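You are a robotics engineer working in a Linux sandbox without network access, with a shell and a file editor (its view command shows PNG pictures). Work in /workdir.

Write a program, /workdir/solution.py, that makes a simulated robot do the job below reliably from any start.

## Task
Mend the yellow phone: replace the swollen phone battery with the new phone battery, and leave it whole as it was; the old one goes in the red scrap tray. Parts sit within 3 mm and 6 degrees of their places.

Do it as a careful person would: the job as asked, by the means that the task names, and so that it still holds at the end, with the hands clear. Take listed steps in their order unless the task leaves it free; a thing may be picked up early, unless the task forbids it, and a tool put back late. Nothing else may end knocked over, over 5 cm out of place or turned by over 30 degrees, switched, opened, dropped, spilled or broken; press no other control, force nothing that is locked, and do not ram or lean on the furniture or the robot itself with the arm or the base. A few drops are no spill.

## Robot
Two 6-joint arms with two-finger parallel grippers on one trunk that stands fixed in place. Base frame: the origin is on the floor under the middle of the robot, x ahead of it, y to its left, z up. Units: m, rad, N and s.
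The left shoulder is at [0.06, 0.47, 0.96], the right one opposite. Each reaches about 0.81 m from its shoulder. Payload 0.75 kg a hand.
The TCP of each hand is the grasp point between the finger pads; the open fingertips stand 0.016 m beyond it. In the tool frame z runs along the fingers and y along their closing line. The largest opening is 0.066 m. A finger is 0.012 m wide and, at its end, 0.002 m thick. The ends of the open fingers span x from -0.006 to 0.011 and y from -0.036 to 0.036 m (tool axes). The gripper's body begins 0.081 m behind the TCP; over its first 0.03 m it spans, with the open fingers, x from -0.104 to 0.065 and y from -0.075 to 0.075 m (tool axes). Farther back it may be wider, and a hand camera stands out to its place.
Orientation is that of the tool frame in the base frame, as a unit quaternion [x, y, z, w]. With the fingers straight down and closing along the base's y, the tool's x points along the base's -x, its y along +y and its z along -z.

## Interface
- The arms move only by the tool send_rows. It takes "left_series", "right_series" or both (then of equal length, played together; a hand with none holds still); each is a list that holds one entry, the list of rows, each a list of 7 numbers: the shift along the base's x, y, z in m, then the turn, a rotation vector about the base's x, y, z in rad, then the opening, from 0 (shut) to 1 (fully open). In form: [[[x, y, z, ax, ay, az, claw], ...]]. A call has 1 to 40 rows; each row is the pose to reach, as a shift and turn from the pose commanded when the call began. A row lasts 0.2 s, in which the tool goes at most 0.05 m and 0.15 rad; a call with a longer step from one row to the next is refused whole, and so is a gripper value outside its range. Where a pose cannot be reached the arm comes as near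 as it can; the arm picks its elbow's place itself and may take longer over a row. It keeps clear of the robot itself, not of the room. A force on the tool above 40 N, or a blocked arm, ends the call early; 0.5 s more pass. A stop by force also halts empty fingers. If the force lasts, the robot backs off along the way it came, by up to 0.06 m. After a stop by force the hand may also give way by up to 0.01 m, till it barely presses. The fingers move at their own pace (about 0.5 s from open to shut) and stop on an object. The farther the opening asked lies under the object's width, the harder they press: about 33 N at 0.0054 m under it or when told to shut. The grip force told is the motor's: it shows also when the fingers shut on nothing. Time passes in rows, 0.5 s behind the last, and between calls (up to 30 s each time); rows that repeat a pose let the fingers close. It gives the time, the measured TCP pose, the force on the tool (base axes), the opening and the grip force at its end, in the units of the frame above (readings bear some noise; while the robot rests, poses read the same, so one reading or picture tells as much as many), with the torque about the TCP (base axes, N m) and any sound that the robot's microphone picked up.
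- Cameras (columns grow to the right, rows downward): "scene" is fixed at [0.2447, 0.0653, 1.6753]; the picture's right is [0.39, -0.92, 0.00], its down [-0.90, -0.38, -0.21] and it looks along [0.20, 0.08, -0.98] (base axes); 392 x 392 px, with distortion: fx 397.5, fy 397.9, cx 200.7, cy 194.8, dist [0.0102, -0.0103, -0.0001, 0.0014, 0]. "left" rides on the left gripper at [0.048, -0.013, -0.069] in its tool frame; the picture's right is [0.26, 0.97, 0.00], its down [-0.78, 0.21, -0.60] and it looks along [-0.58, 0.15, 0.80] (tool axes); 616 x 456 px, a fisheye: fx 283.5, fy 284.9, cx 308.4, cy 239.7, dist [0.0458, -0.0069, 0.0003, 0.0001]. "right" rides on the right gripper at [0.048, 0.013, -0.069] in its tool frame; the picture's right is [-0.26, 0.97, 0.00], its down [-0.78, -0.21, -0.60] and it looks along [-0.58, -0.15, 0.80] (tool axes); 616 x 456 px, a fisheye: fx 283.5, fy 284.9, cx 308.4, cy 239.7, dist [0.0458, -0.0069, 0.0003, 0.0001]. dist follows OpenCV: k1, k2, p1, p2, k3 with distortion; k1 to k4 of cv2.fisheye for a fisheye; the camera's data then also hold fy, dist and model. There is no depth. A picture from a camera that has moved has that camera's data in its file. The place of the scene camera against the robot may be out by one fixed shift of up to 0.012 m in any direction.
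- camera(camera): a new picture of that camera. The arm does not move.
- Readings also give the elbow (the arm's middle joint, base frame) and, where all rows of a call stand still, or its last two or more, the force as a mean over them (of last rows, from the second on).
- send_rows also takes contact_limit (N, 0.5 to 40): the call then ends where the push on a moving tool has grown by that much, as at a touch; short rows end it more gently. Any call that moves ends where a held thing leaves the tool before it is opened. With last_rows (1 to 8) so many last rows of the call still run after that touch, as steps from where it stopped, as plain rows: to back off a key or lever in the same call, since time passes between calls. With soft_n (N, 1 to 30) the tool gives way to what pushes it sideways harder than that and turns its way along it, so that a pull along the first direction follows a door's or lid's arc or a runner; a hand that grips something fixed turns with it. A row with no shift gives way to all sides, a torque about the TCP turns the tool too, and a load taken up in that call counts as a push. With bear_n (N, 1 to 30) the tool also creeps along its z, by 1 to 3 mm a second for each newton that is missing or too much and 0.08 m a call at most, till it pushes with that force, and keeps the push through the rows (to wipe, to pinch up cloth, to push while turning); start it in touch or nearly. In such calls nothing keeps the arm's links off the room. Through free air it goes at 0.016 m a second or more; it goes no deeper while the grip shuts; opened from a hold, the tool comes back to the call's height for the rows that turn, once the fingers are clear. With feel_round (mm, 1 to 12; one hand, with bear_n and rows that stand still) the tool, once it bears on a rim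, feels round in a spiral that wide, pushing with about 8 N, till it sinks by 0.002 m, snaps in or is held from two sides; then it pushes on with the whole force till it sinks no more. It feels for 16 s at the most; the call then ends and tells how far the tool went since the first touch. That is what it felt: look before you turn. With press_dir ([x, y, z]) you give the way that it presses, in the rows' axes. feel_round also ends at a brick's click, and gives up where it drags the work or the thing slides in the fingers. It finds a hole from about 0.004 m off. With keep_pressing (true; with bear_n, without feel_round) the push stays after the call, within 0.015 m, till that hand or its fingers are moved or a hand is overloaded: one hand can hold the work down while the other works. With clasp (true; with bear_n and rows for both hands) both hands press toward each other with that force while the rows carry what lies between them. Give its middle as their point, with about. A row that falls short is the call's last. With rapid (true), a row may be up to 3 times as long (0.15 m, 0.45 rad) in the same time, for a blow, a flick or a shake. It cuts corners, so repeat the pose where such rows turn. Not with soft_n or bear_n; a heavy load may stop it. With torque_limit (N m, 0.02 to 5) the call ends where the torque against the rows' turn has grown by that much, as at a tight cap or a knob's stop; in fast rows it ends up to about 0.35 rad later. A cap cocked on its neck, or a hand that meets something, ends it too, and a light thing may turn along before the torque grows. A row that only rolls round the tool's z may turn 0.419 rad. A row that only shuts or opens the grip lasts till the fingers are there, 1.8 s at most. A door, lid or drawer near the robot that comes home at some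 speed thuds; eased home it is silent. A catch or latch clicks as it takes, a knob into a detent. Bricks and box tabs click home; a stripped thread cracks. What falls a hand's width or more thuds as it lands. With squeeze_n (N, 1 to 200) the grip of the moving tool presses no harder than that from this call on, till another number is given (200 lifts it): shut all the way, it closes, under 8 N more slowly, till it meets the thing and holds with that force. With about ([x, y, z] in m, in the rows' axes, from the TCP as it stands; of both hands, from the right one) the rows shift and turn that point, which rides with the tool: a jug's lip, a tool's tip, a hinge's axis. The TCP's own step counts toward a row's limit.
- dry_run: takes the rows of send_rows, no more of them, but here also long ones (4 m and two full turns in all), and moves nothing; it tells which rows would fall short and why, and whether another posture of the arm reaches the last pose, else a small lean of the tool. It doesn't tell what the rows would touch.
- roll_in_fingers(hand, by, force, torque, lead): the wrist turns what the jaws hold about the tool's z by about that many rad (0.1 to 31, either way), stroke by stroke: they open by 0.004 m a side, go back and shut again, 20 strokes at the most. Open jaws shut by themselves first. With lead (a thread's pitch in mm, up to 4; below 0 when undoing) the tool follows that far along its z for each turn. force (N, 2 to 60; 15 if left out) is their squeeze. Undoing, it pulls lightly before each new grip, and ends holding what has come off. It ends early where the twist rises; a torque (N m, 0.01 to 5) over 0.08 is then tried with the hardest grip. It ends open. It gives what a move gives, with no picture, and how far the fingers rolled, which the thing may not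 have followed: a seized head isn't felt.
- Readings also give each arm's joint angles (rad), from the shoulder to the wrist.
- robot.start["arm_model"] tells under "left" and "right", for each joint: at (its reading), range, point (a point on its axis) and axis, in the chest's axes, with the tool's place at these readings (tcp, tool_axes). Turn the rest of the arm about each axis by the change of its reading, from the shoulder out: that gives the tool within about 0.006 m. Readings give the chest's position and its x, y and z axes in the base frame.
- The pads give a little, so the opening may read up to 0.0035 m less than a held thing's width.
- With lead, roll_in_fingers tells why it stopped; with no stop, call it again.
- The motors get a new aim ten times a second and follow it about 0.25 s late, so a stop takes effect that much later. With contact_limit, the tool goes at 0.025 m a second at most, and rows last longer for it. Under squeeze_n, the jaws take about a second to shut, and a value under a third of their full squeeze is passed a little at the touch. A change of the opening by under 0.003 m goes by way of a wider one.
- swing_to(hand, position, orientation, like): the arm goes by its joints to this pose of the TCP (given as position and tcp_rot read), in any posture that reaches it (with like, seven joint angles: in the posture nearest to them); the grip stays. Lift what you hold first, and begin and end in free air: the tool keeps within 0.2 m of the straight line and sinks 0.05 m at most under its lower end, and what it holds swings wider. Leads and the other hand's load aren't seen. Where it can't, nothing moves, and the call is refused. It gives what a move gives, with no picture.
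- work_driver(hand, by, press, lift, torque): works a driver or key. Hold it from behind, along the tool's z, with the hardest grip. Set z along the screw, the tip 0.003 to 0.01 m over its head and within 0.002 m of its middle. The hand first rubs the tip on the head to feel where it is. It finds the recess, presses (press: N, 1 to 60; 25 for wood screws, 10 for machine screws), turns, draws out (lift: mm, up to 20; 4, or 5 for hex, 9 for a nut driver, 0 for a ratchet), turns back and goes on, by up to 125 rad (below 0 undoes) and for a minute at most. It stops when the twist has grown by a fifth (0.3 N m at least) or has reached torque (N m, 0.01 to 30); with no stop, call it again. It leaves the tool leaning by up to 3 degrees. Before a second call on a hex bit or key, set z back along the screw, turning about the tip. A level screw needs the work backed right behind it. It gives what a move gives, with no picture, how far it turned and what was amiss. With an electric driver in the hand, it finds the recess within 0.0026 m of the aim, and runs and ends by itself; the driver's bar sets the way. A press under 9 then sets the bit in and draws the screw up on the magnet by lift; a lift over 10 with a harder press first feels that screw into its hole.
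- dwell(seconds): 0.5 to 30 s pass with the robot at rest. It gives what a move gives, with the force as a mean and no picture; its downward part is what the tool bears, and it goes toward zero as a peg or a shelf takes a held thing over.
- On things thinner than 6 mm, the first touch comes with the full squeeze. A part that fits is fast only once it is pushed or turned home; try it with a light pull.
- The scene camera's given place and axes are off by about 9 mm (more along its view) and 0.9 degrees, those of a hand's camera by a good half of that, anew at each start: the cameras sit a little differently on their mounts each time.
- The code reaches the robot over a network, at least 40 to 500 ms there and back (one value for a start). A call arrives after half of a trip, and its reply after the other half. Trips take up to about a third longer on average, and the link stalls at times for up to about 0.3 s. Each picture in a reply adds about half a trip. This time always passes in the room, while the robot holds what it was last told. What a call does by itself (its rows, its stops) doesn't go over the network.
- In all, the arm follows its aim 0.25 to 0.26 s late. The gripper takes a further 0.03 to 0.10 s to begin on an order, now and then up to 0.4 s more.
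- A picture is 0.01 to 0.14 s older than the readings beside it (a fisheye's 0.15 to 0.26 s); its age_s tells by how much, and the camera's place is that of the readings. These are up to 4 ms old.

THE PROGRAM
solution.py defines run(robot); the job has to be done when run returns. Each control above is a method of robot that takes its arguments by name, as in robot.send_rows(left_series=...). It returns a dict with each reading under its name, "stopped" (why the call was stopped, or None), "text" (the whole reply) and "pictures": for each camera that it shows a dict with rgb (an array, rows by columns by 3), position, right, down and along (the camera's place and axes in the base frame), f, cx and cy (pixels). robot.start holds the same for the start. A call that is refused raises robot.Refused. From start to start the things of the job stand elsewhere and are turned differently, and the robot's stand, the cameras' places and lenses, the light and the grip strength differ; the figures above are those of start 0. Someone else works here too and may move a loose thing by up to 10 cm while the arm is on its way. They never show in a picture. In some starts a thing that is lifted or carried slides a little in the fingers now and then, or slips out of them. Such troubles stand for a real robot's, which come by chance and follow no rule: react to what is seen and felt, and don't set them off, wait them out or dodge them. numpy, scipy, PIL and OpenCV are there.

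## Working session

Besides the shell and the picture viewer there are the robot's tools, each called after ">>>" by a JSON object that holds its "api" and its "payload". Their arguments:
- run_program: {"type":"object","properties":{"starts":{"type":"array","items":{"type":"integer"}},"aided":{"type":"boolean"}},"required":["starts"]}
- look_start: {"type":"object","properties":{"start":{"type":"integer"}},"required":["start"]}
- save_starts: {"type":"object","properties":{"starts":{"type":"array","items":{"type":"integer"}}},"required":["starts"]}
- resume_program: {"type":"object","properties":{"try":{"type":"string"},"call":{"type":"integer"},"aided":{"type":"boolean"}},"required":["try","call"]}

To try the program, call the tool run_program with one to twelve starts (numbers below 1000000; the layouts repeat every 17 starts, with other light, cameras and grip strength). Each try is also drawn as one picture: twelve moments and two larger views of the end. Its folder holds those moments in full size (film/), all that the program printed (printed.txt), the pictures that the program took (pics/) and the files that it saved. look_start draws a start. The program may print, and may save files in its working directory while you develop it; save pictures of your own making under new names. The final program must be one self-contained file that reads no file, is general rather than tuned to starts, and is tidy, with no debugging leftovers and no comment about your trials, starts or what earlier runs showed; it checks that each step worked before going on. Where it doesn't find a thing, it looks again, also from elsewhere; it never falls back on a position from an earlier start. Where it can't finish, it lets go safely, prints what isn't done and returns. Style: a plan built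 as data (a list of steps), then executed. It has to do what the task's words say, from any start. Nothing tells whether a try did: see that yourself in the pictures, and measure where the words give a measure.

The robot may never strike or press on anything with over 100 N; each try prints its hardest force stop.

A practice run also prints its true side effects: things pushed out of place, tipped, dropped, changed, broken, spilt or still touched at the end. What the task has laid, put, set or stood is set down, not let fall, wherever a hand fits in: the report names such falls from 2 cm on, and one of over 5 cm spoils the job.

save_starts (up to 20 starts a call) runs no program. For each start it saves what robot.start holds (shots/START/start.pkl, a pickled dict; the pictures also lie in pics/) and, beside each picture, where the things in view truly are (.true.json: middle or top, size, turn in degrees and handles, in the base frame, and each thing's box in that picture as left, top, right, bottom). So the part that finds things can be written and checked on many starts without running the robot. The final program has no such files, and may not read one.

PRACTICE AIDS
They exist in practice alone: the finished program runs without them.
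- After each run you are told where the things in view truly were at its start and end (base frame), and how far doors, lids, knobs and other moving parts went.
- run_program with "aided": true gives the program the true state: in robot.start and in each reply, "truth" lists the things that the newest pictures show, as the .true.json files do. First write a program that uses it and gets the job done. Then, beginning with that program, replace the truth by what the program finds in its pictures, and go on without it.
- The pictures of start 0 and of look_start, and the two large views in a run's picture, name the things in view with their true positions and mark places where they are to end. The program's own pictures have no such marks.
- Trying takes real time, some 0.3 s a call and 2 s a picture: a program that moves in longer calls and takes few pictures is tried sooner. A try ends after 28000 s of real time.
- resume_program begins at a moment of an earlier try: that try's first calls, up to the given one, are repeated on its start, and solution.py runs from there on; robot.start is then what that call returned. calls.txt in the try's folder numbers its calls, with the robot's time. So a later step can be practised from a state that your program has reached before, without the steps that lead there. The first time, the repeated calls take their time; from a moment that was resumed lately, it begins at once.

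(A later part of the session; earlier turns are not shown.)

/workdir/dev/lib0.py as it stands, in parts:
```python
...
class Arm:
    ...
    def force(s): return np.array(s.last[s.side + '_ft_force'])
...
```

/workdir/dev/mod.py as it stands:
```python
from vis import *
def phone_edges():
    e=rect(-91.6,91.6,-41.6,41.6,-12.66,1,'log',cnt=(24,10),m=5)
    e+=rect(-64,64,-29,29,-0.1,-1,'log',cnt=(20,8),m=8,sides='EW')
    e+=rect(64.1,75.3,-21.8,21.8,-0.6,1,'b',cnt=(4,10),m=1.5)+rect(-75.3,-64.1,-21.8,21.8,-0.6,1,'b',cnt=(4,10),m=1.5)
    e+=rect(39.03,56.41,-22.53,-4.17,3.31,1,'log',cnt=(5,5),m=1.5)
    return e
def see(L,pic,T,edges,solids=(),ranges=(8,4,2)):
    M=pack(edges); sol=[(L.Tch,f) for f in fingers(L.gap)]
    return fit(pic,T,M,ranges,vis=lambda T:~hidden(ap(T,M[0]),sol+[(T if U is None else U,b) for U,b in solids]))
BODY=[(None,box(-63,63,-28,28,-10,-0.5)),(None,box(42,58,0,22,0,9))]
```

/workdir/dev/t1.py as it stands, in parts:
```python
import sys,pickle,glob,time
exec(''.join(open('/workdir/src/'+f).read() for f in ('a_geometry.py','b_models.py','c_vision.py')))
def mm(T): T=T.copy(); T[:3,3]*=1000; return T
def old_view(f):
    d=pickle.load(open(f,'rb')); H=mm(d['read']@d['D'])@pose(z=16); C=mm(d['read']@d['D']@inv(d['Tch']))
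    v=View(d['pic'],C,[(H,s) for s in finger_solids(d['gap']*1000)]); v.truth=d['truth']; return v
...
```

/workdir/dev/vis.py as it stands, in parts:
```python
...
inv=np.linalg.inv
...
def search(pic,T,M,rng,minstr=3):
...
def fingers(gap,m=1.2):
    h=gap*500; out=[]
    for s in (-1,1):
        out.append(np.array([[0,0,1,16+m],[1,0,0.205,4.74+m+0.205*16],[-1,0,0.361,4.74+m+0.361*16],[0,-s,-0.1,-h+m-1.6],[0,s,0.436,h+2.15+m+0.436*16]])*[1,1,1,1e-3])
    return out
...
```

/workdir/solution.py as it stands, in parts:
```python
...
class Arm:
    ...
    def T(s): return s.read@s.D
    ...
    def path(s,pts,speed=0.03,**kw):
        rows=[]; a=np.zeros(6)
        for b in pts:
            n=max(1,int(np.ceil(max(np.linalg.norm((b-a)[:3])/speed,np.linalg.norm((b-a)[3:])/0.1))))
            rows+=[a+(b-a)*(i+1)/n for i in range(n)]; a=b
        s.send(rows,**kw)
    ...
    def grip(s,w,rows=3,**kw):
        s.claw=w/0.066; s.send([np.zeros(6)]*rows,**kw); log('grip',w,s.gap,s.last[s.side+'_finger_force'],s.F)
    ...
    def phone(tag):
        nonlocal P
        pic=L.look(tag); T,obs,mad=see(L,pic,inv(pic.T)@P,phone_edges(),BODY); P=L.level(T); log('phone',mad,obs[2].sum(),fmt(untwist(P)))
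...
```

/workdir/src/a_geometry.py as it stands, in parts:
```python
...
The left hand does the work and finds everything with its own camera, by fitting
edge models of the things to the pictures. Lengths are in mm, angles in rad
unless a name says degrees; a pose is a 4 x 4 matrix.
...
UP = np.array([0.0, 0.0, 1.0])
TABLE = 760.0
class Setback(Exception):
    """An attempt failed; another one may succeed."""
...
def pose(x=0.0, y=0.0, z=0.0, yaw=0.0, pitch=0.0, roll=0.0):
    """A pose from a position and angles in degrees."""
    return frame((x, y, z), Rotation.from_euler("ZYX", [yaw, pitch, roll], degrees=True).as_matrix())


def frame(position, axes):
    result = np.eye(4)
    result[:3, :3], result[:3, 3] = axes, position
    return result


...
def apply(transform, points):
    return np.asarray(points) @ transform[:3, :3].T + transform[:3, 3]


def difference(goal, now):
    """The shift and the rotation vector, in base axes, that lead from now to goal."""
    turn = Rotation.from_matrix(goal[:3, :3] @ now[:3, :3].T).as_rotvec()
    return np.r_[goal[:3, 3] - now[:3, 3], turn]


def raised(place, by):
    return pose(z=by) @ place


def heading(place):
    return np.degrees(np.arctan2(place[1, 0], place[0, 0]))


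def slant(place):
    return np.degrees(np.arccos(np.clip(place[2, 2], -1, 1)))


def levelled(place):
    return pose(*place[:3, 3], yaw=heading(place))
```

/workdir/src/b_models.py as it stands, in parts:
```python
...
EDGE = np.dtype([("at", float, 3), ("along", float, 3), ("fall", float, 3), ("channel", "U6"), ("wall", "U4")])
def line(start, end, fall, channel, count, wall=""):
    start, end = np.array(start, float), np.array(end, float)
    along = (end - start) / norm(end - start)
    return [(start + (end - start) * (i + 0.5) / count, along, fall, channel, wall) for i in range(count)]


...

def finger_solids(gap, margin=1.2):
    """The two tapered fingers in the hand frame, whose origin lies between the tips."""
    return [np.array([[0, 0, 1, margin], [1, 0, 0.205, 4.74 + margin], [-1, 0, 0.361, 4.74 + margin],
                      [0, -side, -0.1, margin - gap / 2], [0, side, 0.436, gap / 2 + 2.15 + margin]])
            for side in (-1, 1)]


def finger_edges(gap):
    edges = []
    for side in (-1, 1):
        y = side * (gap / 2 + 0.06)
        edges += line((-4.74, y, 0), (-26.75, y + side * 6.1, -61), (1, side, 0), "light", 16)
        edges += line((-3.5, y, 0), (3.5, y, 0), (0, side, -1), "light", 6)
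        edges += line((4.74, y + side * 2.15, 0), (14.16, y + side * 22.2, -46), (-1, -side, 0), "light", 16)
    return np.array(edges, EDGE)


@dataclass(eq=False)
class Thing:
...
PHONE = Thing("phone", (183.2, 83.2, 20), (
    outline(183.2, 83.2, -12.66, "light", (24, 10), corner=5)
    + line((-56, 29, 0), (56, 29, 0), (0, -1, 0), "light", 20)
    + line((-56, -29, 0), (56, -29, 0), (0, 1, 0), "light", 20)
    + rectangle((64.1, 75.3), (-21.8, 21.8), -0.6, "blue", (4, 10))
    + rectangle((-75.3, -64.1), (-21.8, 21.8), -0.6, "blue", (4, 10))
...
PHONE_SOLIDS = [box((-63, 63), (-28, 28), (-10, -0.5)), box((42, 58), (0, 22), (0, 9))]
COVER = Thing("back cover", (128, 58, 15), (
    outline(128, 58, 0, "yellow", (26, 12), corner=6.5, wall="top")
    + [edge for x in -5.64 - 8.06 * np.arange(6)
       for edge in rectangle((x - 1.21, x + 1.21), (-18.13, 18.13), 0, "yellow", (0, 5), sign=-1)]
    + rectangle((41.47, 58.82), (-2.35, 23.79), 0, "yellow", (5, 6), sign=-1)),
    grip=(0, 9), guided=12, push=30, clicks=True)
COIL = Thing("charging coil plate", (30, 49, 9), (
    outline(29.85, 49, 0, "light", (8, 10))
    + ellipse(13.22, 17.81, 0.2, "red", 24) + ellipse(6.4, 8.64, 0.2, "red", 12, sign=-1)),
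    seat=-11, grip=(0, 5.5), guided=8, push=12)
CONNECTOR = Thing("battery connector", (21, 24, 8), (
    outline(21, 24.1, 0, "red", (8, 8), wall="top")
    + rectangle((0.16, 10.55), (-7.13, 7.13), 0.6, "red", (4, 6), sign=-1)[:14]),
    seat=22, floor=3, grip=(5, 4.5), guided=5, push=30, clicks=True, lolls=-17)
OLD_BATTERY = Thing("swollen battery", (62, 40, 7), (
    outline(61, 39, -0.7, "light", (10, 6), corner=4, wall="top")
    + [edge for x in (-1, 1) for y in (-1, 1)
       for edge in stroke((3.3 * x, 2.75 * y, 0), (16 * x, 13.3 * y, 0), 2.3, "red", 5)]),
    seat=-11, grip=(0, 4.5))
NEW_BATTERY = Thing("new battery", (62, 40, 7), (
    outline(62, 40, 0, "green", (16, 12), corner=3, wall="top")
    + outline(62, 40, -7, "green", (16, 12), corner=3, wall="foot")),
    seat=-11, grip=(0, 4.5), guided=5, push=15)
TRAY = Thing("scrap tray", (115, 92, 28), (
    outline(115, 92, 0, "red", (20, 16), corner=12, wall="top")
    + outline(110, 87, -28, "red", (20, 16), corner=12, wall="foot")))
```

```bash
cd /workdir/src; python - <<'EOF'
s=open('b_models.py').read()
a=s.index('def finger_solids'); b=s.index('@dataclass(eq=False)')
s=s[:a]+'''def finger_solids(gap, margin=1.2):
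    """The two tapered fingers in the hand's frame: origin between the tips, z up along the fingers."""
    return [np.array([[0, 0, -1, margin], [-1, 0, -0.205, 4.74 + margin], [1, 0, -0.361, 4.74 + margin],
                      [0, -side, 0.1, margin - gap / 2], [0, side, -0.436, gap / 2 + 2.15 + margin]])
            for side in (-1, 1)]


def finger_edges(gap):
    edges = []
    for side in (-1, 1):
        y = side * (gap / 2 + 0.06)
        edges += line((4.74, y, 0), (26.75, y + side * 6.1, 61), (-1, side, 0), "light", 16)
        edges += line((-3.5, y, 0), (3.5, y, 0), (0, side, 1), "light", 6)
        edges += line((-4.74, y + side * 2.15, 0), (-14.16, y + side * 22.2, 46), (1, -side, 0), "light", 16)
    return np.array(edges, EDGE)


'''+s[b:]
open('b_models.py','w').write(s)
s=open('c_vision.py').read().replace("self.agree > 0.65","self.agree > 0.72"); open('c_vision.py','w').write(s)
s=open('../dev/t1.py').read().replace("@pose(z=16);","@pose(z=16,pitch=180);"); open('../dev/t1.py','w').write(s)
EOF
cat > d_arm.py <<'EOF'
# ---------------------------------------------------------------- arm

TIPS = pose(z=16, pitch=180)    # the hand's frame in the tool frame
FULL_OPENING = 66.0
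WRIST_BEHIND_TIPS = 216.0
EASY_REACH = 588.0              # from shoulder to wrist
JOINTS = [0, 1, 3, 4, 5, 6]     # the readings that belong to real joints
TRIM_JOINTS = [1, 3, 4, 5]      # the shoulder's lift and the wrist, which has little friction
FRICTION = np.array([4.5, 14, 8, 2, 2.5, 4.5]) / 1000      # how far a joint's aim leads before it moves
SAG = np.array([0, 0, -21, 4, 10, -2]) / 1000
STIFFNESS = np.array([200, 200, 200, 80, 80, 30]) * 1000.0  # N mm per rad


class Arm:
    """Steers a soft arm by its readings and makes up for the friction in its joints."""

    def __init__(self, robot, side):
        self.robot, self.side = robot, side
        model = robot.start["arm_model"][side]
        chest = np.array(robot.start["chest position"])
        self.rest_angles = np.array(model["at"])[JOINTS]
        self.pivots = (np.array(model["point"])[JOINTS] + chest) * 1000
        self.axes = np.array(model["axis"])[JOINTS]
        self.axes /= norm(self.axes, axis=1, keepdims=True)
        tool_axes = Rotation.from_matrix(np.array(model["tool_axes"]).T).as_matrix()
        self.rest_pose = frame((np.array(model["tcp"]) + chest) * 1000, tool_axes) @ TIPS
        self.shoulder = self.pivots[1]
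        self.tilt = np.eye(4)       # how the true hand is turned against the one that is read
        self.slack = np.zeros(6)    # how far each aim leads its joint, within the friction
        self.strain = np.zeros(6)   # and beyond it, in touch with something
        self.sounds = ""
        self.note(robot.start)
        self.opening = min(self.gap, FULL_OPENING)

    def note(self, reply):
        side = self.side
        axes = Rotation.from_quat(reply[side + "_tcp_rot"]).as_matrix()
        self.read = frame(np.array(reply[side + "_position"]) * 1000, axes) @ TIPS
        self.gap = reply[side + "_finger_gap"] * 1000
        self.force = np.array(reply[side + "_ft_force"])
        self.angles = self.solve(self.read, np.array(reply[side + "_joint angles"])[JOINTS])
        self.stopped = reply.get("stopped")
        self.sounds += "".join(row for row in reply.get("text", "").splitlines() if row.startswith("heard"))

    @property
    def hand(self):
        return self.read @ self.tilt

    def forward(self, angles):
        """The hand's pose and Jacobian."""
        chain, axes, pivots = np.eye(4), [], []
        for axis, pivot, change in zip(self.axes, self.pivots, angles - self.rest_angles):
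            axes.append(chain[:3, :3] @ axis)
            pivots.append(apply(chain, pivot))
            turn = Rotation.from_rotvec(axis * change).as_matrix()
            chain = chain @ frame(pivot - turn @ pivot, turn)
        hand = chain @ self.rest_pose
        return hand, np.c_[np.cross(axes, hand[:3, 3] - pivots), axes].T

    def solve(self, goal, angles):
        for _ in range(15):
            hand, jacobian = self.forward(angles)
            step = np.linalg.solve(jacobian, difference(goal, hand))
            angles = angles + step / max(1, norm(step) / 0.4)
            if norm(step) < 1e-5:
                break
        return angles

    def reaches(self, goal):
        return norm(apply(goal, UP * WRIST_BEHIND_TIPS) - self.shoulder) < EASY_REACH

    def level(self, normal):
        """Learns the hand's tilt from the normal at which something level was seen."""
        turn = Rotation.from_rotvec(np.cross(normal, UP)).as_matrix()
        self.tilt = frame((0, 0, 0), self.read[:3, :3].T @ turn @ self.hand[:3, :3])

    def drive(self, jump, change, stride, holds=1):
        """Shifts the joints' aims at once by jump, then by change along a straight line that eases out."""
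        before = self.angles
        aim = before + self.slack + self.strain + SAG
        start, first, last = (self.forward(aim + shift)[0] @ inv(TIPS) for shift in (0, jump, jump + change))
        first, last = difference(first, start), difference(last, start)
        span = last - first
        count = int(np.clip(np.ceil(1.5 * max(norm(span[:3]) / stride, norm(span[3:]) / 0.09)), 1, 36))
        shares = [1 - (1 - i / count) ** 1.5 for i in range(0 if jump.any() else 1, count + 1)] + [1] * holds
        rows = [[*(step[:3] / 1000), *step[3:], self.opening / FULL_OPENING]
                for step in (first + share * span for share in shares)]
        self.note(self.robot.send_rows(**{self.side + "_series": [np.array(rows).tolist()]}))
        moved = self.angles - before
        lead = self.slack + self.strain + jump + change - moved
        lead = np.where(abs(moved) > 0.06, 0.7 * FRICTION * np.sign(moved), lead) * (not self.stopped)
        self.slack = np.clip(lead, -FRICTION, FRICTION)
        self.strain = lead - self.slack

    def steer(self, goal, stride=15.0, trim=False):
        """One move towards a pose of the hand; trim leaves the stiff base and elbow joints alone."""
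        goal = goal @ inv(self.tilt)
        if trim:
            weights = np.array([1, 1, 1, 8, 8, 60])
            jacobian = self.forward(self.angles)[1][:, TRIM_JOINTS] * weights[:, None]
            change = np.zeros(6)
            change[TRIM_JOINTS] = np.linalg.lstsq(jacobian, difference(goal, self.read) * weights, rcond=None)[0]
        else:
            change = self.solve(goal, self.angles) - self.angles
        way = np.sign(change) * (abs(change) > 0.1 * FRICTION)
        jump = way * np.maximum(0.75 * FRICTION - way * self.slack, 0)
        self.drive(jump, change * abs(way), stride)

    def off(self, goal):
        """How far the hand is from a pose: sideways, above it, and in degrees."""
        rest = difference(goal, self.hand)
        return norm(rest[:2]), -rest[2], np.degrees(norm(rest[3:]))

    def settle(self, goal):
        """Brings the hand roughly to a pose in free air, with all joints."""
        for _ in range(5):
            aside, above, turned = self.off(goal)
            if aside < 2.5 and -2.5 < above < 5 and turned < 1:
                return
            self.steer(goal, stride=6)

    def lower(self, goal, guided, press_on=0.0):
        """Comes straight down to a pose, or press_on beyond it, and tells whether it touched something.

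        Before the last guided mm it waits till it is well in line.
        """
        self.strain = np.zeros(6)
        free_force, waits = None, 0
        for _ in range(40):
            aside, above, _ = self.off(goal)
            if above + press_on < 0.7:
                return False
            step = np.clip(0.6 * (above + press_on), 1.0, 4.0)
            if guided < above < guided + step + 1 and aside > 0.7 and waits < 4:
                step, waits = 0.0, waits + 1
            self.steer(raised(goal, above - step), stride=2.5, trim=True)
            sank = above - self.off(goal)[1]
            if self.stopped or self.force[2] > (6 if free_force is None else free_force + 3):
                return True
            if sank > 1:
                free_force = self.force[2] if free_force is None else min(free_force, self.force[2]) + 0.3
        return True

    def press(self, force):
        """Pushes straight down till the arm bears this force."""
        for _ in range(8):
            missing = min(force - self.force[2], 7)
            if missing < 1.5 or self.stopped:
                return
            torques = self.forward(self.angles)[1].T @ np.r_[-missing * UP, 0, 0, 0]
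            self.drive(np.zeros(6), torques / STIFFNESS, stride=5)

    def ease(self):
        """Takes the push off what the hand touches."""
        self.drive(np.zeros(6), -self.strain, stride=12)
        self.strain = np.zeros(6)

    def rise(self, by):
        """Goes straight up, pulling harder step by step where something holds fast."""
        goal = raised(self.hand, by)
        start = self.hand[2, 3]
        for _ in range(8):
            if self.hand[2, 3] > start + 3 or self.stopped or self.force[2] < -32:
                break
            self.steer(raised(self.hand, 6), stride=4)
        if self.hand[2, 3] <= start + 3:
            raise Setback("the hand does not come free")
        if self.off(goal)[1] < -4:
            self.steer(goal, stride=10)

    def open_to(self, opening):
        self.opening = min(opening, FULL_OPENING)
        self.drive(np.zeros(6), np.zeros(6), stride=1, holds=3)


EOF
cat > e_job.py <<'EOF'
# ---------------------------------------------------------------- the job

CAMERA = frame((-43.6, -12.7, 83.9), Rotation.align_vectors(
    [(0.5773, 0.1528, -0.8021), (-0.2558, 0.9667, 0)], [(0, 0, 1), (1, 0, 0)])[0].as_matrix())
DECK = 20.0         # height of the phone's deck above the table
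CARRY = 43.0        # height of a carried part's underside above the table
TRAVEL = 60.0       # height of the empty fingertips above the table
RIGHT_HAND_ASIDE = pose(300, -200, 985)
FINGER_VIEWS = [pose(404, 192, 987, yaw=-60, pitch=-35), pose(400, 260, 1000, yaw=-85, pitch=-50),
                pose(420, 300, 1000, pitch=-30)]
LOOKOUTS = [pose(460, 160, 900), pose(380, 40, 890, yaw=-20), pose(400, 300, 900), pose(500, 60, 890, yaw=-40),
            pose(540, 300, 900), pose(420, 430, 900), pose(340, 170, 890, yaw=-45)]
PARKING = {COVER: (0, 150), COIL: (-100, 100), CONNECTOR: (10, 78)}


class Job:
    def __init__(self, robot):
        self.robot, self.arm = robot, Arm(robot, "left")
        self.mount = CAMERA
        self.places = {}    # where each thing was last seen
        self.tilts = {}     # and the hand's tilt there
        self.fitted = [OLD_BATTERY, CONNECTOR, COIL, COVER]
        self.held, self.in_hand = None, None

    # -- looking

    def view(self):
        hand = self.arm.hand
        picture = self.robot.camera(camera="left")["pictures"]["left"]
        return View(picture, hand @ self.mount, [(hand, finger) for finger in finger_solids(self.arm.gap)])

    def load(self):
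        return [(self.arm.hand @ self.in_hand, self.held.solid)] if self.held else []

    def remember(self, thing, place, view):
        """Notes where a thing is; one that lies flat also tells how the hand is tilted."""
        if not thing.lolls and slant(place) < 7:
            seen = inv(view.camera) @ place
            self.arm.level(place[:3, 2])
            camera = self.arm.hand @ self.mount
            view.solids = [(camera @ inv(view.camera) @ at, planes) for at, planes in view.solids]
            view.camera, place = camera, camera @ seen
        self.places[thing], self.tilts[thing] = place, self.arm.tilt

    def see_phone(self, view, sure=False):
        """Measures the phone's pose, with the help of the uppermost parts in it."""
        guess = self.places[PHONE]
        showing = [COVER] if COVER in self.fitted else [part for part in self.fitted if part in (COIL, CONNECTOR)]
        edges = [PHONE.edges]
        for part in showing:
            edges.append(part.edges.copy())
            edges[-1]["at"] += part.home[:3, 3]
        edges = np.concatenate(edges)
        solids = self.load() + [(guess, solid) for solid in PHONE_SOLIDS]
        solids += [(guess @ part.home, part.solid) for part in self.fitted]
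        if sure:
            match = view.refine(edges, guess, (1, 1, 1, 0.5, 0.5, 0.5), solids, reaches=(4, 2, 2))
        else:
            match = view.refine(edges, guess, (4, 4, 4, 3, 3, 3), solids, reaches=(12, 8, 4, 2, 2))
        if match.agree < 0.6:
            starts = view.scan(edges, guess, 20, (-4, -2, 0, 2, 4))
            match = max([match] + [view.refine(edges, start, (4, 4, 4, 3, 3, 3), solids) for start in starts],
                        key=lambda match: match.agree)
        if match.agree < 0.6:
            raise Setback("the phone is not seen clearly")
        self.remember(PHONE, match.place, view)

    def see_in_phone(self, part, view):
        """How a part lies against its place in the phone, or None if it is not seen there."""
        home = self.places[PHONE] @ part.home
        match = view.refine(part.edges, home, (3, 3, 3, 3, 3, 5), reaches=(8, 5, 3, 2))
        match = match if match.good else view.search(part, home, 15, 15)
        if match is None:
            return None
        self.places[part], self.tilts[part] = match.place, self.arm.tilt
        return inv(home) @ match.place

    def see_held(self, view):
        """Measures anew how the part sits between the fingers."""
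        part, guess = self.held, self.arm.hand @ self.in_hand
        match = view.refine(part.edges, guess, (3, 1.5, 2, 1.5, 3, 1.5), reaches=(8, 5, 3, 2))
        match = match if match.good else view.search(part, guess, 20, 10)
        if match is None:
            raise Setback(f"the {part.name} is not seen in the hand")
        self.in_hand = inv(self.arm.hand) @ match.place

    def see_loose(self, thing, guesses, radius, turn):
        """Takes a picture and looks for a thing round each of the guesses."""
        view = self.view()
        for guess in guesses:
            match = view.search(thing, guess, radius, turn, self.load())
            if match and TABLE - 10 < match.place[2, 3] < TABLE + 65:
                self.remember(thing, match.place, view)
                return True
        return False

    def find(self, thing):
        """Looks for a loose thing from one lookout after the other."""
        turn = 180 if thing in (COVER, CONNECTOR) else 90
        for lookout in LOOKOUTS:
            lookout = self.leaned(lookout)
            self.travel(lookout)
            guesses = [pose(*lookout[:2, 3], TABLE + thing.height + rest, pitch=thing.lolls) for rest in (0, 17, 30)]
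            if self.see_loose(thing, guesses, 190, turn):
                return
        raise Setback(f"the {thing.name} is not found")

    # -- moving

    def leaned(self, goal, most=40):
        """The pose, leaned forward as far as the arm needs to reach it."""
        for lean in range(0, most + 1, 2):
            if self.arm.reaches(goal @ pose(pitch=-lean)):
                return goal @ pose(pitch=-lean)
        raise Setback("out of reach")

    def travel(self, goal):
        """Goes up, across and down to a pose; a part is carried just clear of everything."""
        arm = self.arm
        stride = 15 if self.held else 25
        floor = TABLE + (CARRY + self.held.height - self.in_hand[2, 3] if self.held else TRAVEL)
        if arm.off(goal)[0] > 12:
            if arm.hand[2, 3] < floor - 5:
                arm.steer(raised(arm.hand, floor - arm.hand[2, 3]), stride)
            arm.steer(raised(goal, max(floor - goal[2, 3], 0)), stride)
            self.check_hold()
        if arm.off(goal)[1] > 12:
            arm.steer(raised(goal, 5), stride=10)
        arm.settle(goal)
        self.check_hold()

    def check_hold(self):
        if self.held and self.arm.gap < self.held.width - 5:
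            part, self.held = self.held, None
            raise Setback(f"the {part.name} slipped out of the fingers")

    def holding(self, place):
        """The hand's pose that puts the held part at a place."""
        return place @ inv(self.in_hand)

    def grasp_pose(self, part, lean=0.0):
        place = self.places[PHONE] @ part.home if part in self.fitted else self.places[part]
        x, depth = part.grip
        return self.leaned(place @ pose(x, 0, -depth, pitch=-lean), most=30)

    def look_again(self, part):
        if part in self.fitted:
            view = self.view()
            self.see_phone(view)
            return self.see_in_phone(part, view) is not None
        return self.see_loose(part, [self.places[part]], 110, 40)

    def take(self, part, lean=0.0):
        arm, depth = self.arm, part.grip[1]
        if part not in self.places and part not in self.fitted:
            self.find(part)
        arm.tilt = self.tilts[PHONE if part in self.fitted else part]
        for clearance in (30, 12, 12, 12):
            hover = raised(self.grasp_pose(part, lean), depth + clearance)
            self.travel(hover)
            if abs(arm.opening - min(part.width + 10, FULL_OPENING)) > 0.5:
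                arm.open_to(part.width + 10)
            if not self.look_again(part):
                self.places.pop(part, None)
                raise Setback(f"the {part.name} is no longer where it was")
            grasp = self.grasp_pose(part, lean)
            aside, above, turned = arm.off(grasp)
            if above < depth + 20 and aside < 3.5 and turned < 1.5:
                break
        else:
            raise Setback(f"the hand does not get over the {part.name}")
        arm.lower(grasp, guided=depth + 1)
        if arm.off(grasp)[1] > 2:
            arm.rise(20)
            raise Setback(f"the fingers do not get round the {part.name}")
        place = self.places[PHONE] @ part.home if part in self.fitted else self.places[part]
        self.in_hand = inv(arm.hand) @ place
        self.in_hand[1, 3] = 0
        arm.open_to(0)
        if abs(arm.gap - (part.width - 1)) > 3:
            arm.open_to(part.width + 10)
            arm.rise(25)
            raise Setback(f"the fingers missed the {part.name}")
        self.held = part
        arm.rise(TABLE + CARRY + part.height - place[2, 3])
        if part in self.fitted:
            self.fitted.remove(part)
        self.check_hold()
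        self.see_held(self.view())

    def let_go(self, room=9):
        arm, part = self.arm, self.held
        self.places[part], self.tilts[part] = arm.hand @ self.in_hand, arm.tilt
        arm.ease()
        arm.open_to(part.width + room)
        self.held = None
        arm.rise(part.grip[1] + 25)

    def set_down(self, place, room=9):
        """Lowers the held part at a place till it touches, and lets go."""
        goal = self.holding(place)
        self.travel(raised(goal, 16))
        if not self.arm.lower(goal, guided=-20, press_on=12):
            raise Setback(f"nothing is felt under the {self.held.name}")
        self.let_go(room)

    # -- the steps of the plan

    def clear_right_hand(self):
        right = Arm(self.robot, "right")
        right.steer(RIGHT_HAND_ASIDE, stride=25)
        if right.off(RIGHT_HAND_ASIDE)[0] > 40:
            raise Setback("the right hand is still in the way")

    def calibrate_camera(self):
        """Learns how the camera sits on the hand from the fingers' outline against a bright ground."""
        shifts = np.stack(np.meshgrid(*[np.arange(-15, 15.1, 1.5)] * 3), axis=-1).reshape(-1, 1, 3)
        self.arm.open_to(50)
        for goal in FINGER_VIEWS:
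            self.arm.steer(goal, stride=25)
            view = self.view()
            view.camera, view.solids = CAMERA, []
            edges = finger_edges(self.arm.gap)
            outer, inner = (view.sample("light", view.project(edges["at"] + shifts + way * edges["fall"]))
                            for way in (-0.8, 0.8))
            guess = pose(*shifts[np.tanh((outer - inner) / 30).sum(axis=1).argmax(), 0])
            match = view.refine(edges, guess, (4, 4, 4, 0.5, 0.5, 0.5))
            if match.agree > 0.8:
                self.mount = inv(match.place) @ CAMERA
                return
        raise Setback("the fingers are not seen clearly")

    def find_phone(self):
        self.find(COVER)
        self.places[PHONE], self.tilts[PHONE] = self.places[COVER] @ inv(COVER.home), self.arm.tilt

    def park(self, part):
        self.take(part)
        spot = levelled(self.places[PHONE]) @ pose(*PARKING[part], part.height - DECK)
        self.set_down(spot)
        self.places[part] = self.places[part] @ pose(pitch=part.lolls)
        if not self.see_loose(part, [self.places[part]], 40, 30):
            raise Setback(f"the {part.name} is not seen where it was set down")

    def place_in_tray(self):
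        """Where the old battery's top is to be: at the tray's near end, turned towards the shoulder."""
        tray = levelled(self.places[TRAY])
        x, y, _ = tray[:3, 3] - self.arm.shoulder
        turn = np.clip(np.degrees(np.arctan2(y, x)) - heading(tray), -22, 22)
        return tray @ pose(-8, 0, 4 - TRAY.height + OLD_BATTERY.height, yaw=turn)

    def scrap(self, part):
        self.find(TRAY)
        self.take(part, lean=min(slant(self.leaned(raised(self.place_in_tray(), 30))), 24))
        for _ in range(3):
            above = self.leaned(self.holding(raised(self.place_in_tray(), CARRY)), most=24)
            self.travel(above)
            if not self.see_loose(TRAY, [self.places[TRAY]], 110, 40):
                raise Setback("the tray is no longer where it was")
            if self.arm.off(self.holding(self.place_in_tray()))[0] < 8:
                break
        goal = self.leaned(self.holding(raised(self.place_in_tray(), 30)), most=24)
        self.set_down(raised(goal @ self.in_hand, -30), room=6)
        if not self.see_loose(part, [levelled(self.places[part])], 30, 30):
            raise Setback(f"the {part.name} is not seen in the tray")

    def fit(self, part):
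        arm = self.arm
        self.take(part)
        arm.tilt = self.tilts[PHONE]
        for clearance in (14, 8, 8, 8):
            self.travel(self.holding(raised(self.places[PHONE] @ part.home, part.guided + clearance)))
            view = self.view()
            self.see_held(view)
            self.see_phone(view, sure=part is COVER)
            goal = self.holding(self.places[PHONE] @ part.home)
            aside, _, turned = arm.off(goal)
            if aside < 3 and turned < 1.2:
                break
        arm.sounds = ""
        arm.lower(goal, guided=part.guided, press_on=3)
        arm.press(part.push)
        self.let_go()
        self.fitted.append(part)
        view = self.view()
        self.see_phone(view)
        self.see_in_phone(part, view)

    def withdraw(self):
        self.arm.steer(raised(self.arm.hand, 120))


PLAN = [
    ("move the right hand aside", Job.clear_right_hand),
    ("calibrate the hand's camera", Job.calibrate_camera),
    ("find the phone", Job.find_phone),
    ("take off the back cover", Job.park, COVER),
    ("take out the charging coil plate", Job.park, COIL),
    ("unplug the battery connector", Job.park, CONNECTOR),
    ("put the swollen battery in the scrap tray", Job.scrap, OLD_BATTERY),
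    ("fit the new battery", Job.fit, NEW_BATTERY),
    ("plug in the battery connector", Job.fit, CONNECTOR),
    ("fit the charging coil plate", Job.fit, COIL),
    ("snap on the back cover", Job.fit, COVER),
    ("take the hand away", Job.withdraw),
]


def run(robot):
    job = Job(robot)
    for title, action, *things in PLAN:
        action(job, *things)
EOF
cat > /workdir/dev/dbg.py <<'EOF'


# ======== development instrumentation ========
import pickle, os, json, traceback
_LOG=open('log.txt','w')
def log(*a): print(*a,file=_LOG,flush=True)
def _e(T): return '%s %s'%(T[:3,3].round(1),Rotation.from_matrix(T[:3,:3]).as_euler('ZYX',degrees=True).round(1))
class _Spy:
    def __init__(s,r): s.r=r; s.start=r.start; s.Refused=r.Refused; s.n=_RESUME_CALL; s.t=0; s.truth=None; s.k=0
    def __getattr__(s,name):
        def call(**kw):
            rep=getattr(s.r,name)(**kw); s.n+=1; s.t=rep.get('t',s.t)
            if name=='camera': s.truth=rep.get('truth'); s.pic=rep['pictures'][kw['camera']]
            else:
                ex=[l for l in rep['text'].split('\n') if not l.startswith(('left','right','chest','t:'))]
                if ex or rep.get('stopped'): log('      !!',s.n,rep.get('stopped'),ex)
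            return rep
        return call
_goal=[None]
def _wrap(cls,name,after=None,before=None):
    if not hasattr(cls,name): return
    f=getattr(cls,name)
    def g(self,*a,**k):
        if before: before(self,*a,**k)
        r=f(self,*a,**k)
        if after: after(self,r,*a,**k)
        return r
    setattr(cls,name,g)
def _st(s,r,goal,stride=15,trim=False):
    d=difference(s.hand,goal); log('      %s%d'%('t' if trim else 'S',s.robot.n),d[:3].round(1),np.degrees(d[3:]).round(1),'F',s.force,'z%.1f'%s.hand[2,3],'g%.1f'%s.gap)
_wrap(Arm,'steer',_st)
_wrap(Arm,'lower',lambda s,r,goal,*a,**k:log('    lower',r,difference(s.hand,goal)[:3].round(1),np.degrees(difference(s.hand,goal)[3:]).round(1),s.force))
_wrap(Arm,'press',lambda s,r,f:log('    press',f,s.force,s.hand[:3,3].round(1),(s.strain*1000).round(0)),lambda s,f:log('    press from',s.hand[:3,3].round(1)))
_wrap(Arm,'ease',lambda s,r:log('    ease',s.force,s.hand[:3,3].round(1)))
_wrap(Arm,'open_to',lambda s,r,w:log('    open',w,s.gap,s.force,s.hand[:3,3].round(1)))
_wrap(Arm,'rise',lambda s,r,w:log('    rose',s.hand[:3,3].round(1)))
def _view(s,v):
    r=s.robot; v.n=r.n
    pickle.dump(dict(pic={k:x for k,x in r.pic.items() if k!='rgb'},camera=v.camera,solids=v.solids,truth=r.truth,load=s.load(),places={k.name:p for k,p in s.places.items()},held=s.held and s.held.name,in_hand=s.in_hand,hand=s.arm.hand,fitted=[p.name for p in s.fitted]),open('view_%03d.pkl'%r.n,'wb'))
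_wrap(Job,'view',_view)
_FITS=[]
def _ref(s,m,edges,guess,*a,**k):
    _FITS.append(m)
    d=pickle.load(open('view_%03d.pkl'%s.n,'rb')); d.setdefault('fits',[]).append((edges,inv(s.camera)@m.place,m.shown,m.agree)); pickle.dump(d,open('view_%03d.pkl'%s.n,'wb'))
_wrap(View,'refine',_ref)
def _q():
    t=' '.join('%.2f/%.2f'%(m.shown,m.agree) for m in _FITS[-6:]); _FITS.clear(); return t
def _tr(s,th):
    key={'swollen battery':'swollen','new battery':'new phone'}.get(th.name,th.name)
    return [(t['centre'],t['yaw']+90,t['tilt']) for t in s.robot.truth or [] if key in t['name'] and 'centre' in t and 'yaw' in t][:1]
_wrap(Job,'see_phone',lambda s,r,v,**k:log('    phone@%d'%v.n,_e(s.places[PHONE]),_q(),'tilt',np.degrees(Rotation.from_matrix(s.arm.tilt[:3,:3]).as_rotvec()).round(1)))
_wrap(Job,'see_in_phone',lambda s,r,p,v:log('    inphone',p.name,None if r is None else _e(r),_q(),_tr(s,p)))
_wrap(Job,'see_held',lambda s,r,v:log('    held@%d'%v.n,_e(s.in_hand),_q()))
_wrap(Job,'see_loose',lambda s,r,th,*a,**k:log('    loose@%d'%s.robot.n,th.name,r and _e(s.places[th]),_q(),_tr(s,th)))
_wrap(Job,'calibrate_camera',lambda s,r:log('    mount',_e(inv(CAMERA)@s.mount),_q()))
_si=Setback.__init__
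def _sinit(s,*a): log('  ## SETBACK',*a,_q()); _si(s,*a)
Setback.__init__=_sinit
_THINGS={t.name:t for t in (PHONE,COVER,COIL,CONNECTOR,OLD_BATTERY,NEW_BATTERY,TRAY)}
def _enc(x):
    if isinstance(x,Thing): return ('THING',x.name)
    if isinstance(x,dict): return {_enc(k):_enc(v) for k,v in x.items()}
    if isinstance(x,(list,set)): return type(x)(_enc(v) for v in x)
    return x
def _dec(x):
    if isinstance(x,tuple) and len(x)==2 and isinstance(x[0],str) and x[0]=='THING': return _THINGS[x[1]]
    if isinstance(x,dict): return {_dec(k):_dec(v) for k,v in x.items()}
    if isinstance(x,(list,set)): return type(x)(_dec(v) for v in x)
    return x
def _step(i,title,action):
    def g(job,*a):
        log('== step %d %s (call %d, t=%.0f)'%(i,title,job.robot.n,job.robot.t))
        if not os.path.exists('state_%d.pkl'%i):
            pickle.dump((job.robot.n,_enc({k:v for k,v in job.__dict__.items() if k not in('robot','arm')}),{k:getattr(job.arm,k) for k in('tilt','slack','strain','opening')}),open('state_%d.pkl'%i,'wb'))
        return getattr(Job,action.__name__)(job,*a)
    return g
PLAN[:]=[(t,_step(i,t,a),*r) for i,(t,a,*r) in enumerate(PLAN)]
_RESUME_CALL=0
if _RESUME:
    _RESUME_CALL,_js,_as=pickle.load(open('/workdir/runs/%s/state_%d.pkl'%_RESUME,'rb')); PLAN[:]=PLAN[_RESUME[1]:]
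    def _ji(s,r,robot): s.__dict__.update(_dec(_js)); s.arm.__dict__.update(_as)
    _wrap(Job,'__init__',_ji)
if _STOP: PLAN[:]=PLAN[:_STOP-(_RESUME[1] if _RESUME else 0)]
_run=run
def run(robot):
    np.set_printoptions(suppress=True,linewidth=200)
    spy=_Spy(robot)
    try: _run(spy)
    except Setback: traceback.print_exc(limit=-2,file=_LOG)
    log('== end (call %d, t=%.0f)'%(spy.n,spy.t))
EOF
cat > /workdir/dev/build.sh <<'EOF'
#!/bin/bash
# build.sh final | build.sh [run step [stop]]
cd /workdir; cat src/*.py > solution.py
[ "$1" = final ] && exit
if [ -n "$1" ] && [ "$1" != - ]; then echo "_RESUME=('$1',$2); _STOP=${3:-0}" >> solution.py; grep "== step $2 " runs/$1/log.txt | head -1; else echo "_RESUME=None; _STOP=${3:-0}" >> solution.py; fi
cat dev/dbg.py >> solution.py
python -c "import ast;ast.parse(open('solution.py').read())"
EOF
chmod +x /workdir/dev/build.sh; cd /workdir; dev/build.sh; python - <<'EOF'
import pickle,sys
exec(''.join(open('/workdir/src/'+f).read() for f in ('a_geometry.py','b_models.py','c_vision.py','d_arm.py','e_job.py')))
class R: start=pickle.load(open('/workdir/shots/0/start.pkl','rb'))
a=Arm(R,'left'); print(a.pivots.round(0),a.read.round(2),CAMERA.round(3))
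for g in LOOKOUTS+FINGER_VIEWS: print(a.reaches(g),a.solve(g,a.angles).round(2))
print(R.start['arm_model']['left']['range'])
EOF
```

```text
[[  60.  470.  912.]
 [  60.  470.  960.]
 [ 128.  432. 1256.]
 [ 303.  334. 1258.]
 [ 390.  286. 1260.]
 [ 388.  287. 1155.]] [[ 1.0000e+00  0.0000e+00  2.0000e-02  3.8671e+02]
 [-0.0000e+00  1.0000e+00 -1.0000e-02  2.8796e+02]
 [-2.0000e-02  1.0000e-02  1.0000e+00  1.0437e+03]
 [ 0.0000e+00  0.0000e+00  0.0000e+00  1.0000e+00]] [[ -0.256   0.775   0.577 -43.6  ]
 [  0.967   0.205   0.153 -12.7  ]
 [  0.      0.597  -0.802  83.9  ]
 [  0.      0.      0.      1.   ]]
True [0.66 0.58 1.21 0.   1.36 0.66]
True [0.93 0.7  1.02 0.   1.42 0.58]
True [0.46 0.17 1.85 0.   1.12 0.46]
False [0.75 1.17 0.13 0.   1.84 0.05]
True [0.34 0.59 1.19 0.   1.37 0.34]
True [0.11 0.12 1.92 0.   1.1  0.11]
True [0.82 0.28 1.73 0.   1.13 0.03]
True [ 0.54 -0.04  1.95  0.43  0.73 -0.75]
True [ 0.14 -0.01  2.    0.96  1.14 -1.77]
True [ 0.59 -0.15  1.98 -0.37  0.89  0.76]
[[-3.05433, 3.05433], [-1.81514, 1.22173], [0.0, 0.0], [0.03491, 3.10669], [-3.05433, 3.05433], [-1.8326, 2.19911], [-3.05433, 3.05433]]
```

>>> {"api": "run_program", "payload": {"starts": [1], "aided": true}}

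```text
start 1: the program ran to its end; ended at 236 s after 157 calls; force stops 0; side effects: none; picture: runs/017_start1/film.png
truly, at the start (base frame, m): new phone battery middle [0.403, 0.015, 0.778], turned -116.0 degrees; phone back cover middle [0.495, 0.138, 0.787], turned -90.0 degrees; red scrap tray top [0.545, 0.008, 0.764], turned -90.0 degrees; battery rest middle [0.403, 0.015, 0.767], turned -116.0 degrees; red scrap tray middle [0.545, 0.008, 0.774], turned -90.0 degrees; microfibre cloth middle [0.447, 0.432, 0.761], its own corners [[0.548, 0.352, 0.761], [0.529, 0.528, 0.761], [0.352, 0.51, 0.761], [0.371, 0.334, 0.761]], 100% lying open; phone repair leaflet middle [0.736, 0.227, 0.893], turned -96.0 degrees
truly, at the end (base frame, m): new phone battery middle [0.403, 0.015, 0.778], turned -116.0 degrees; charging coil plate middle [0.395, 0.237, 0.764], turned -90.0 degrees; battery connector middle [0.505, 0.216, 0.763], turned -90.0 degrees; phone back cover middle [0.488, 0.29, 0.767], turned -90.0 degrees; swollen phone battery middle [0.535, 0.006, 0.767], turned -112.0 degrees; red scrap tray top [0.546, 0.009, 0.764], turned -90.0 degrees; microfibre cloth middle [0.447, 0.432, 0.761], its own corners [[0.548, 0.352, 0.761], [0.529, 0.528, 0.761], [0.352, 0.51, 0.761], [0.371, 0.334, 0.761]], 100% lying open; phone repair leaflet middle [0.736, 0.227, 0.893], turned -96.0 degrees; battery rest middle [0.403, 0.015, 0.767], turned -116.0 degrees; red scrap tray middle [0.546, 0.009, 0.774], turned -90.0 degrees
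```

```bash
cd /workdir; d=$(ls -d runs/*_start1 | tail -1); wc $d/log.txt; head -75 $d/log.txt | cut -c1-190
```

```text
  201  2645 14578 runs/017_start1/log.txt
== step 0 move the right hand aside (call 0, t=0)
      S1 [1.2 1.6 2.8] [ 0.3 -0.   0.1] F [1.6 3.  0.5] z987.8 g66.1
== step 1 calibrate the hand's camera (call 1, t=2)
    open 50 50.0 [-0.8  1.  -0.7] [362.2 207.3 998.4]
      S3 [ 0.4 -0.9  1.6] [-0.7  0.1 -0.3] F [ 2.  -1.2 -0.3] z988.6 g50.0
    mount [1.7 0.3 3.2] [ 0.3 -0.3 -0.1] 1.00/1.00
== step 2 find the phone (call 4, t=9)
      S5 [-3.9 -0.1 -5.4] [ 1.   0.8 -0.6] F [-3.1  2.1 -0.9] z894.6 g50.0
      S6 [ 2.5  2.3 -2.8] [0.1 0.1 0.3] F [ 0.   0.5 -1.1] z897.2 g50.0
      S7 [ 1.9  2.  -1.1] [0.  0.2 0.6] F [ 3.4 -0.6 -0.7] z898.9 g50.0
      S8 [0.5 0.2 1.6] [-0.2 -0.3  0.2] F [ 3.1 -2.7 -0.8] z901.6 g50.0
    loose@9 back cover [490.  140.6 792. ] [ 0.2  0.  -0. ] 0.92/0.72 0.93/0.72 0.97/0.37 [([0.495, 0.138, 0.787], 0.0, 0)]
== step 3 take off the back cover (call 9, t=19)
      S10 [-1.5 -1.1 -2.7] [ 0.1 -0.  -0.2] F [-2.9  2.9  0.7] z819.3 g50.0
      S11 [2.1 1.5 0.4] [-0.4  0.2  0.3] F [ 0.2  0.  -1.6] z822.4 g50.0
      S12 [2.8 3.1 0.1] [ 0.1 -0.   0.5] F [ 2.6 -1.1 -1.2] z822.1 g50.0
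      S13 [-0.1 -0.4  0.3] [0.1 0.1 0.2] F [ 2.3 -2.  -0.4] z822.3 g50.0
    open 68 66.10000000000001 [ 2.7 -2.4 -0.3] [489.5 139.8 822.5]
    phone@15 [490.3 139.  777.9] [0.3 0.  0. ] 0.61/0.63 tilt [-1.  -0.7 -0. ]
    inphone back cover [8.  0.2 0.2] [-0.  -0.2 -1.4] 0.97/0.69 1.00/1.00 0.92/0.60 1.00/0.66 [([0.495, 0.138, 0.787], 0.0, 0)]
      S16 [ 0.  -0.1 -0.5] [-0.3 -0.   0.1] F [-4.6  2.7  0.1] z809.4 g66.1
    phone@17 [490.1 140.2 778.5] [ 0.3 -0.  -0. ] 0.43/0.69 tilt [ 1.2 -0.5  0. ]
    inphone back cover [ 8.1 -0.1 -0.1] [ 0.  -0.   0.7] 0.95/0.71 1.00/1.00 0.91/0.60 0.99/0.66 [([0.495, 0.138, 0.787], 0.0, 0)]
      S18 [-0.9  0.3 -2.7] [ 0.5  0.1 -0. ] F [ 4.3 -3.2 -0.9] z802.8 g66.1
      S19 [ 1.   1.8 -0.2] [0.  0.1 0.3] F [ 3.1 -2.7 -0.8] z805.3 g66.1
    phone@20 [490.3 140.2 778.2] [ 0.2  0.  -0. ] 0.39/0.83 tilt [ 1.3 -0.7 -0. ]
    inphone back cover [ 8.1 -0.1  0.1] [ 0.  -0.3  1. ] 0.94/0.72 0.99/1.00 0.91/0.61 0.99/1.00 [([0.495, 0.138, 0.787], 0.0, 0)]
      t21 [-1.4  0.9 -0.3] [-0.2  0.5 -0.1] F [-2.9  1.3  0.8] z801.0 g66.1
      t22 [ 1.4 -0.7  2.1] [-0.7 -0.1  0. ] F [-0.1 -0.4  1.3] z799.1 g66.1
      t23 [-0.5  0.1 -1.6] [-0.6  0.5  0. ] F [-0.2 -0.6  0.2] z797.5 g66.1
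      t24 [ 0.5 -0.2  2.1] [-0.7  0.2 -0.1] F [-0.2  0.3  0.1] z795.6 g66.1
      t25 [ 1.  -0.3  0.5] [-0.7  0.1  0. ] F [-0.5 -0.5  0.6] z792.1 g66.1
      t26 [ 0.1 -0.3 -1.1] [-0.8  0.5 -0.1] F [-1.4  1.   0.5] z787.0 g66.1
      t27 [-1.2  0.9 -1.4] [-0.6  0.8 -0.1] F [-2.7  1.1 -0.4] z783.9 g66.1
    lower False [-1.2  0.9 -0.3] [-0.6  0.8 -0.1] [-2.7  1.1 -0.4]
    open 0 56.9 [-3.2  1.2  0.6] [489.  139.3 783.7]
      !! 29 None ['heard: pop']
      S29 [-0.7  1.2 -2.8] [ 0.3  0.5 -0. ] F [ 0.3 -0.8 -2.2] z786.9 g56.9
      S30 [ 2.  -0.6  2. ] [-0.2 -0.3  0.2] F [ 2.5 -0.3 -1.7] z810.5 g56.9
    rose [491.  138.7 810.5]
    held@31 [ 9.2 -0.1  9.9] [ 0.  -0.9  1.8] 0.89/0.70 0.92/1.00 0.85/0.58 0.92/0.95
      S32 [3.8 0.4 5.5] [-0.4 -0.4  0.3] F [ 3.8 -2.1 -1. ] z813.5 g56.9
      S33 [ 2.  -0.4  1.7] [-0.6 -0.1  0.1] F [0.7 1.1 0.4] z786.1 g56.9
      S34 [-0.8  1.1  1.1] [-0.   0.1 -0.4] F [ 0.6 -0.2  0.9] z780.5 g56.9
      t35 [-2.6  0.7 -0.6] [ 0.1  0.4 -0.1] F [-0.8  1.1  0.3] z775.9 g56.9
      t36 [ 0.6 -0.7 -0.9] [-0.1 -0.5  0.4] F [0.5 0.7 0.7] z771.0 g56.9
      t37 [ 1.5 -0.8  1. ] [-0.3 -0.9  0.2] F [-0.1 -0.2  1.1] z768.0 g56.9
      t38 [1.  0.4 0.5] [ 0.1 -0.8 -0.1] F [0.4 0.5 0.9] z764.5 g56.9
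      t39 [0.5 0.4 3. ] [ 0.1 -0.7 -0.2] F [-2.7  1.5  8.9] z763.5 g56.9
    lower True [0.5 0.4 0.1] [ 0.1 -0.7 -0.2] [-2.7  1.5  8.9]
    ease [-0.7  0.8  1. ] [481.1 290.9 763.6]
    open 67 66.10000000000001 [-1.6  1.5  0. ] [480.9 289.9 763.6]
      S42 [-0.1  1.  -0. ] [ 0.2 -0.1  0.1] F [ 0.8  0.6 -1.6] z769.6 g66.1
      S43 [ 0.8 -0.8 -0.3] [0.1 0.  0.1] F [-0.2  0.7 -1.1] z797.3 g66.1
    rose [481.7 289.2 797.3]
    loose@44 back cover [490.7 291.3 773.1] [ 0. -0.  0.] 1.00/1.00 0.92/0.60 1.00/0.55 [([0.488, 0.29, 0.767], 0.0, 0)]
== step 4 take out the charging coil plate (call 44, t=69)
      S45 [ 0.1 -0.4  0.9] [-0.1  0.   0.1] F [ 0.5  0.5 -2.1] z820.9 g66.1
      S46 [-0.3 -0.7 -1.8] [0.1 0.1 0. ] F [-3.2  2.7 -0.3] z818.2 g66.1
    open 59 59.0 [-3.2  2.2  0.7] [479.6 139.9 818.4]
    phone@48 [498.  139.8 780.4] [ 0.3 -0.   0. ] 0.95/0.46 0.96/0.97 0.82/0.44 0.99/0.38 tilt [ 0.1 -0.6 -0. ]
    inphone charging coil plate [-0.2 -0.1  0.4] [ 0.   0.5 -0. ] 1.00/1.00 [([0.484, 0.138, 0.784], 0.0, 0)]
      S49 [-1.6 -0.4  0.5] [ 0.1 -0.2  0. ] F [-3.8  3.7 -0.3] z806.9 g59.0
      S50 [-0.1 -1.3  0. ] [-0.1 -0.4  0. ] F [-3.3  2.6 -0.3] z801.4 g59.0
    phone@51 [497.9 139.9 780.1] [0.3 0.  0. ] 0.79/0.99 tilt [ 0.1 -0.7 -0. ]
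    inphone charging coil plate [-0.  -0.   0.1] [-0.1  0.  -0.3] 1.00/1.00 [([0.484, 0.138, 0.784], 0.0, 0)]
      t52 [ 4.  -0.3  1.3] [-0.3 -0.9  0.1] F [-0.6  0.2  0.7] z798.7 g59.0
      t53 [ 0.5  1.4 -0.4] [0.3 0.3 0.2] F [-1.7  1.8  0.2] z794.3 g59.0
      t54 [-1.2 -0.4 -0.3] [-0.3  0.6 -0.3] F [-1.5  1.7  0. ] z794.0 g59.0
      t55 [-0.3  0.2 -0.9] [-0.   0.5 -0.1] F [-3.3  2.   0.4] z793.1 g59.0
      t56 [ 0.2  0.  -0.4] [-0.   0.5 -0.1] F [-2.8  3.7  1.1] z788.7 g59.0
      t57 [ 0.4 -0.4 -0.1] [-0.   0.5 -0.1] F [-2.5  1.6  0.2] z785.5 g59.0
      t58 [ 0.9 -0.7  1. ] [-0.2  0.4  0. ] F [-1.4  0.8  1.3] z785.4 g59.0
      t59 [ 0.6 -0.   0.8] [0.1 0.5 0.1] F [ 0.4 -0.1  0.9] z785.1 g59.0
      t60 [-0.5  0.7  0. ] [0.3 0.8 0.1] F [-2.4 -0.4  1.9] z784.1 g59.0
```

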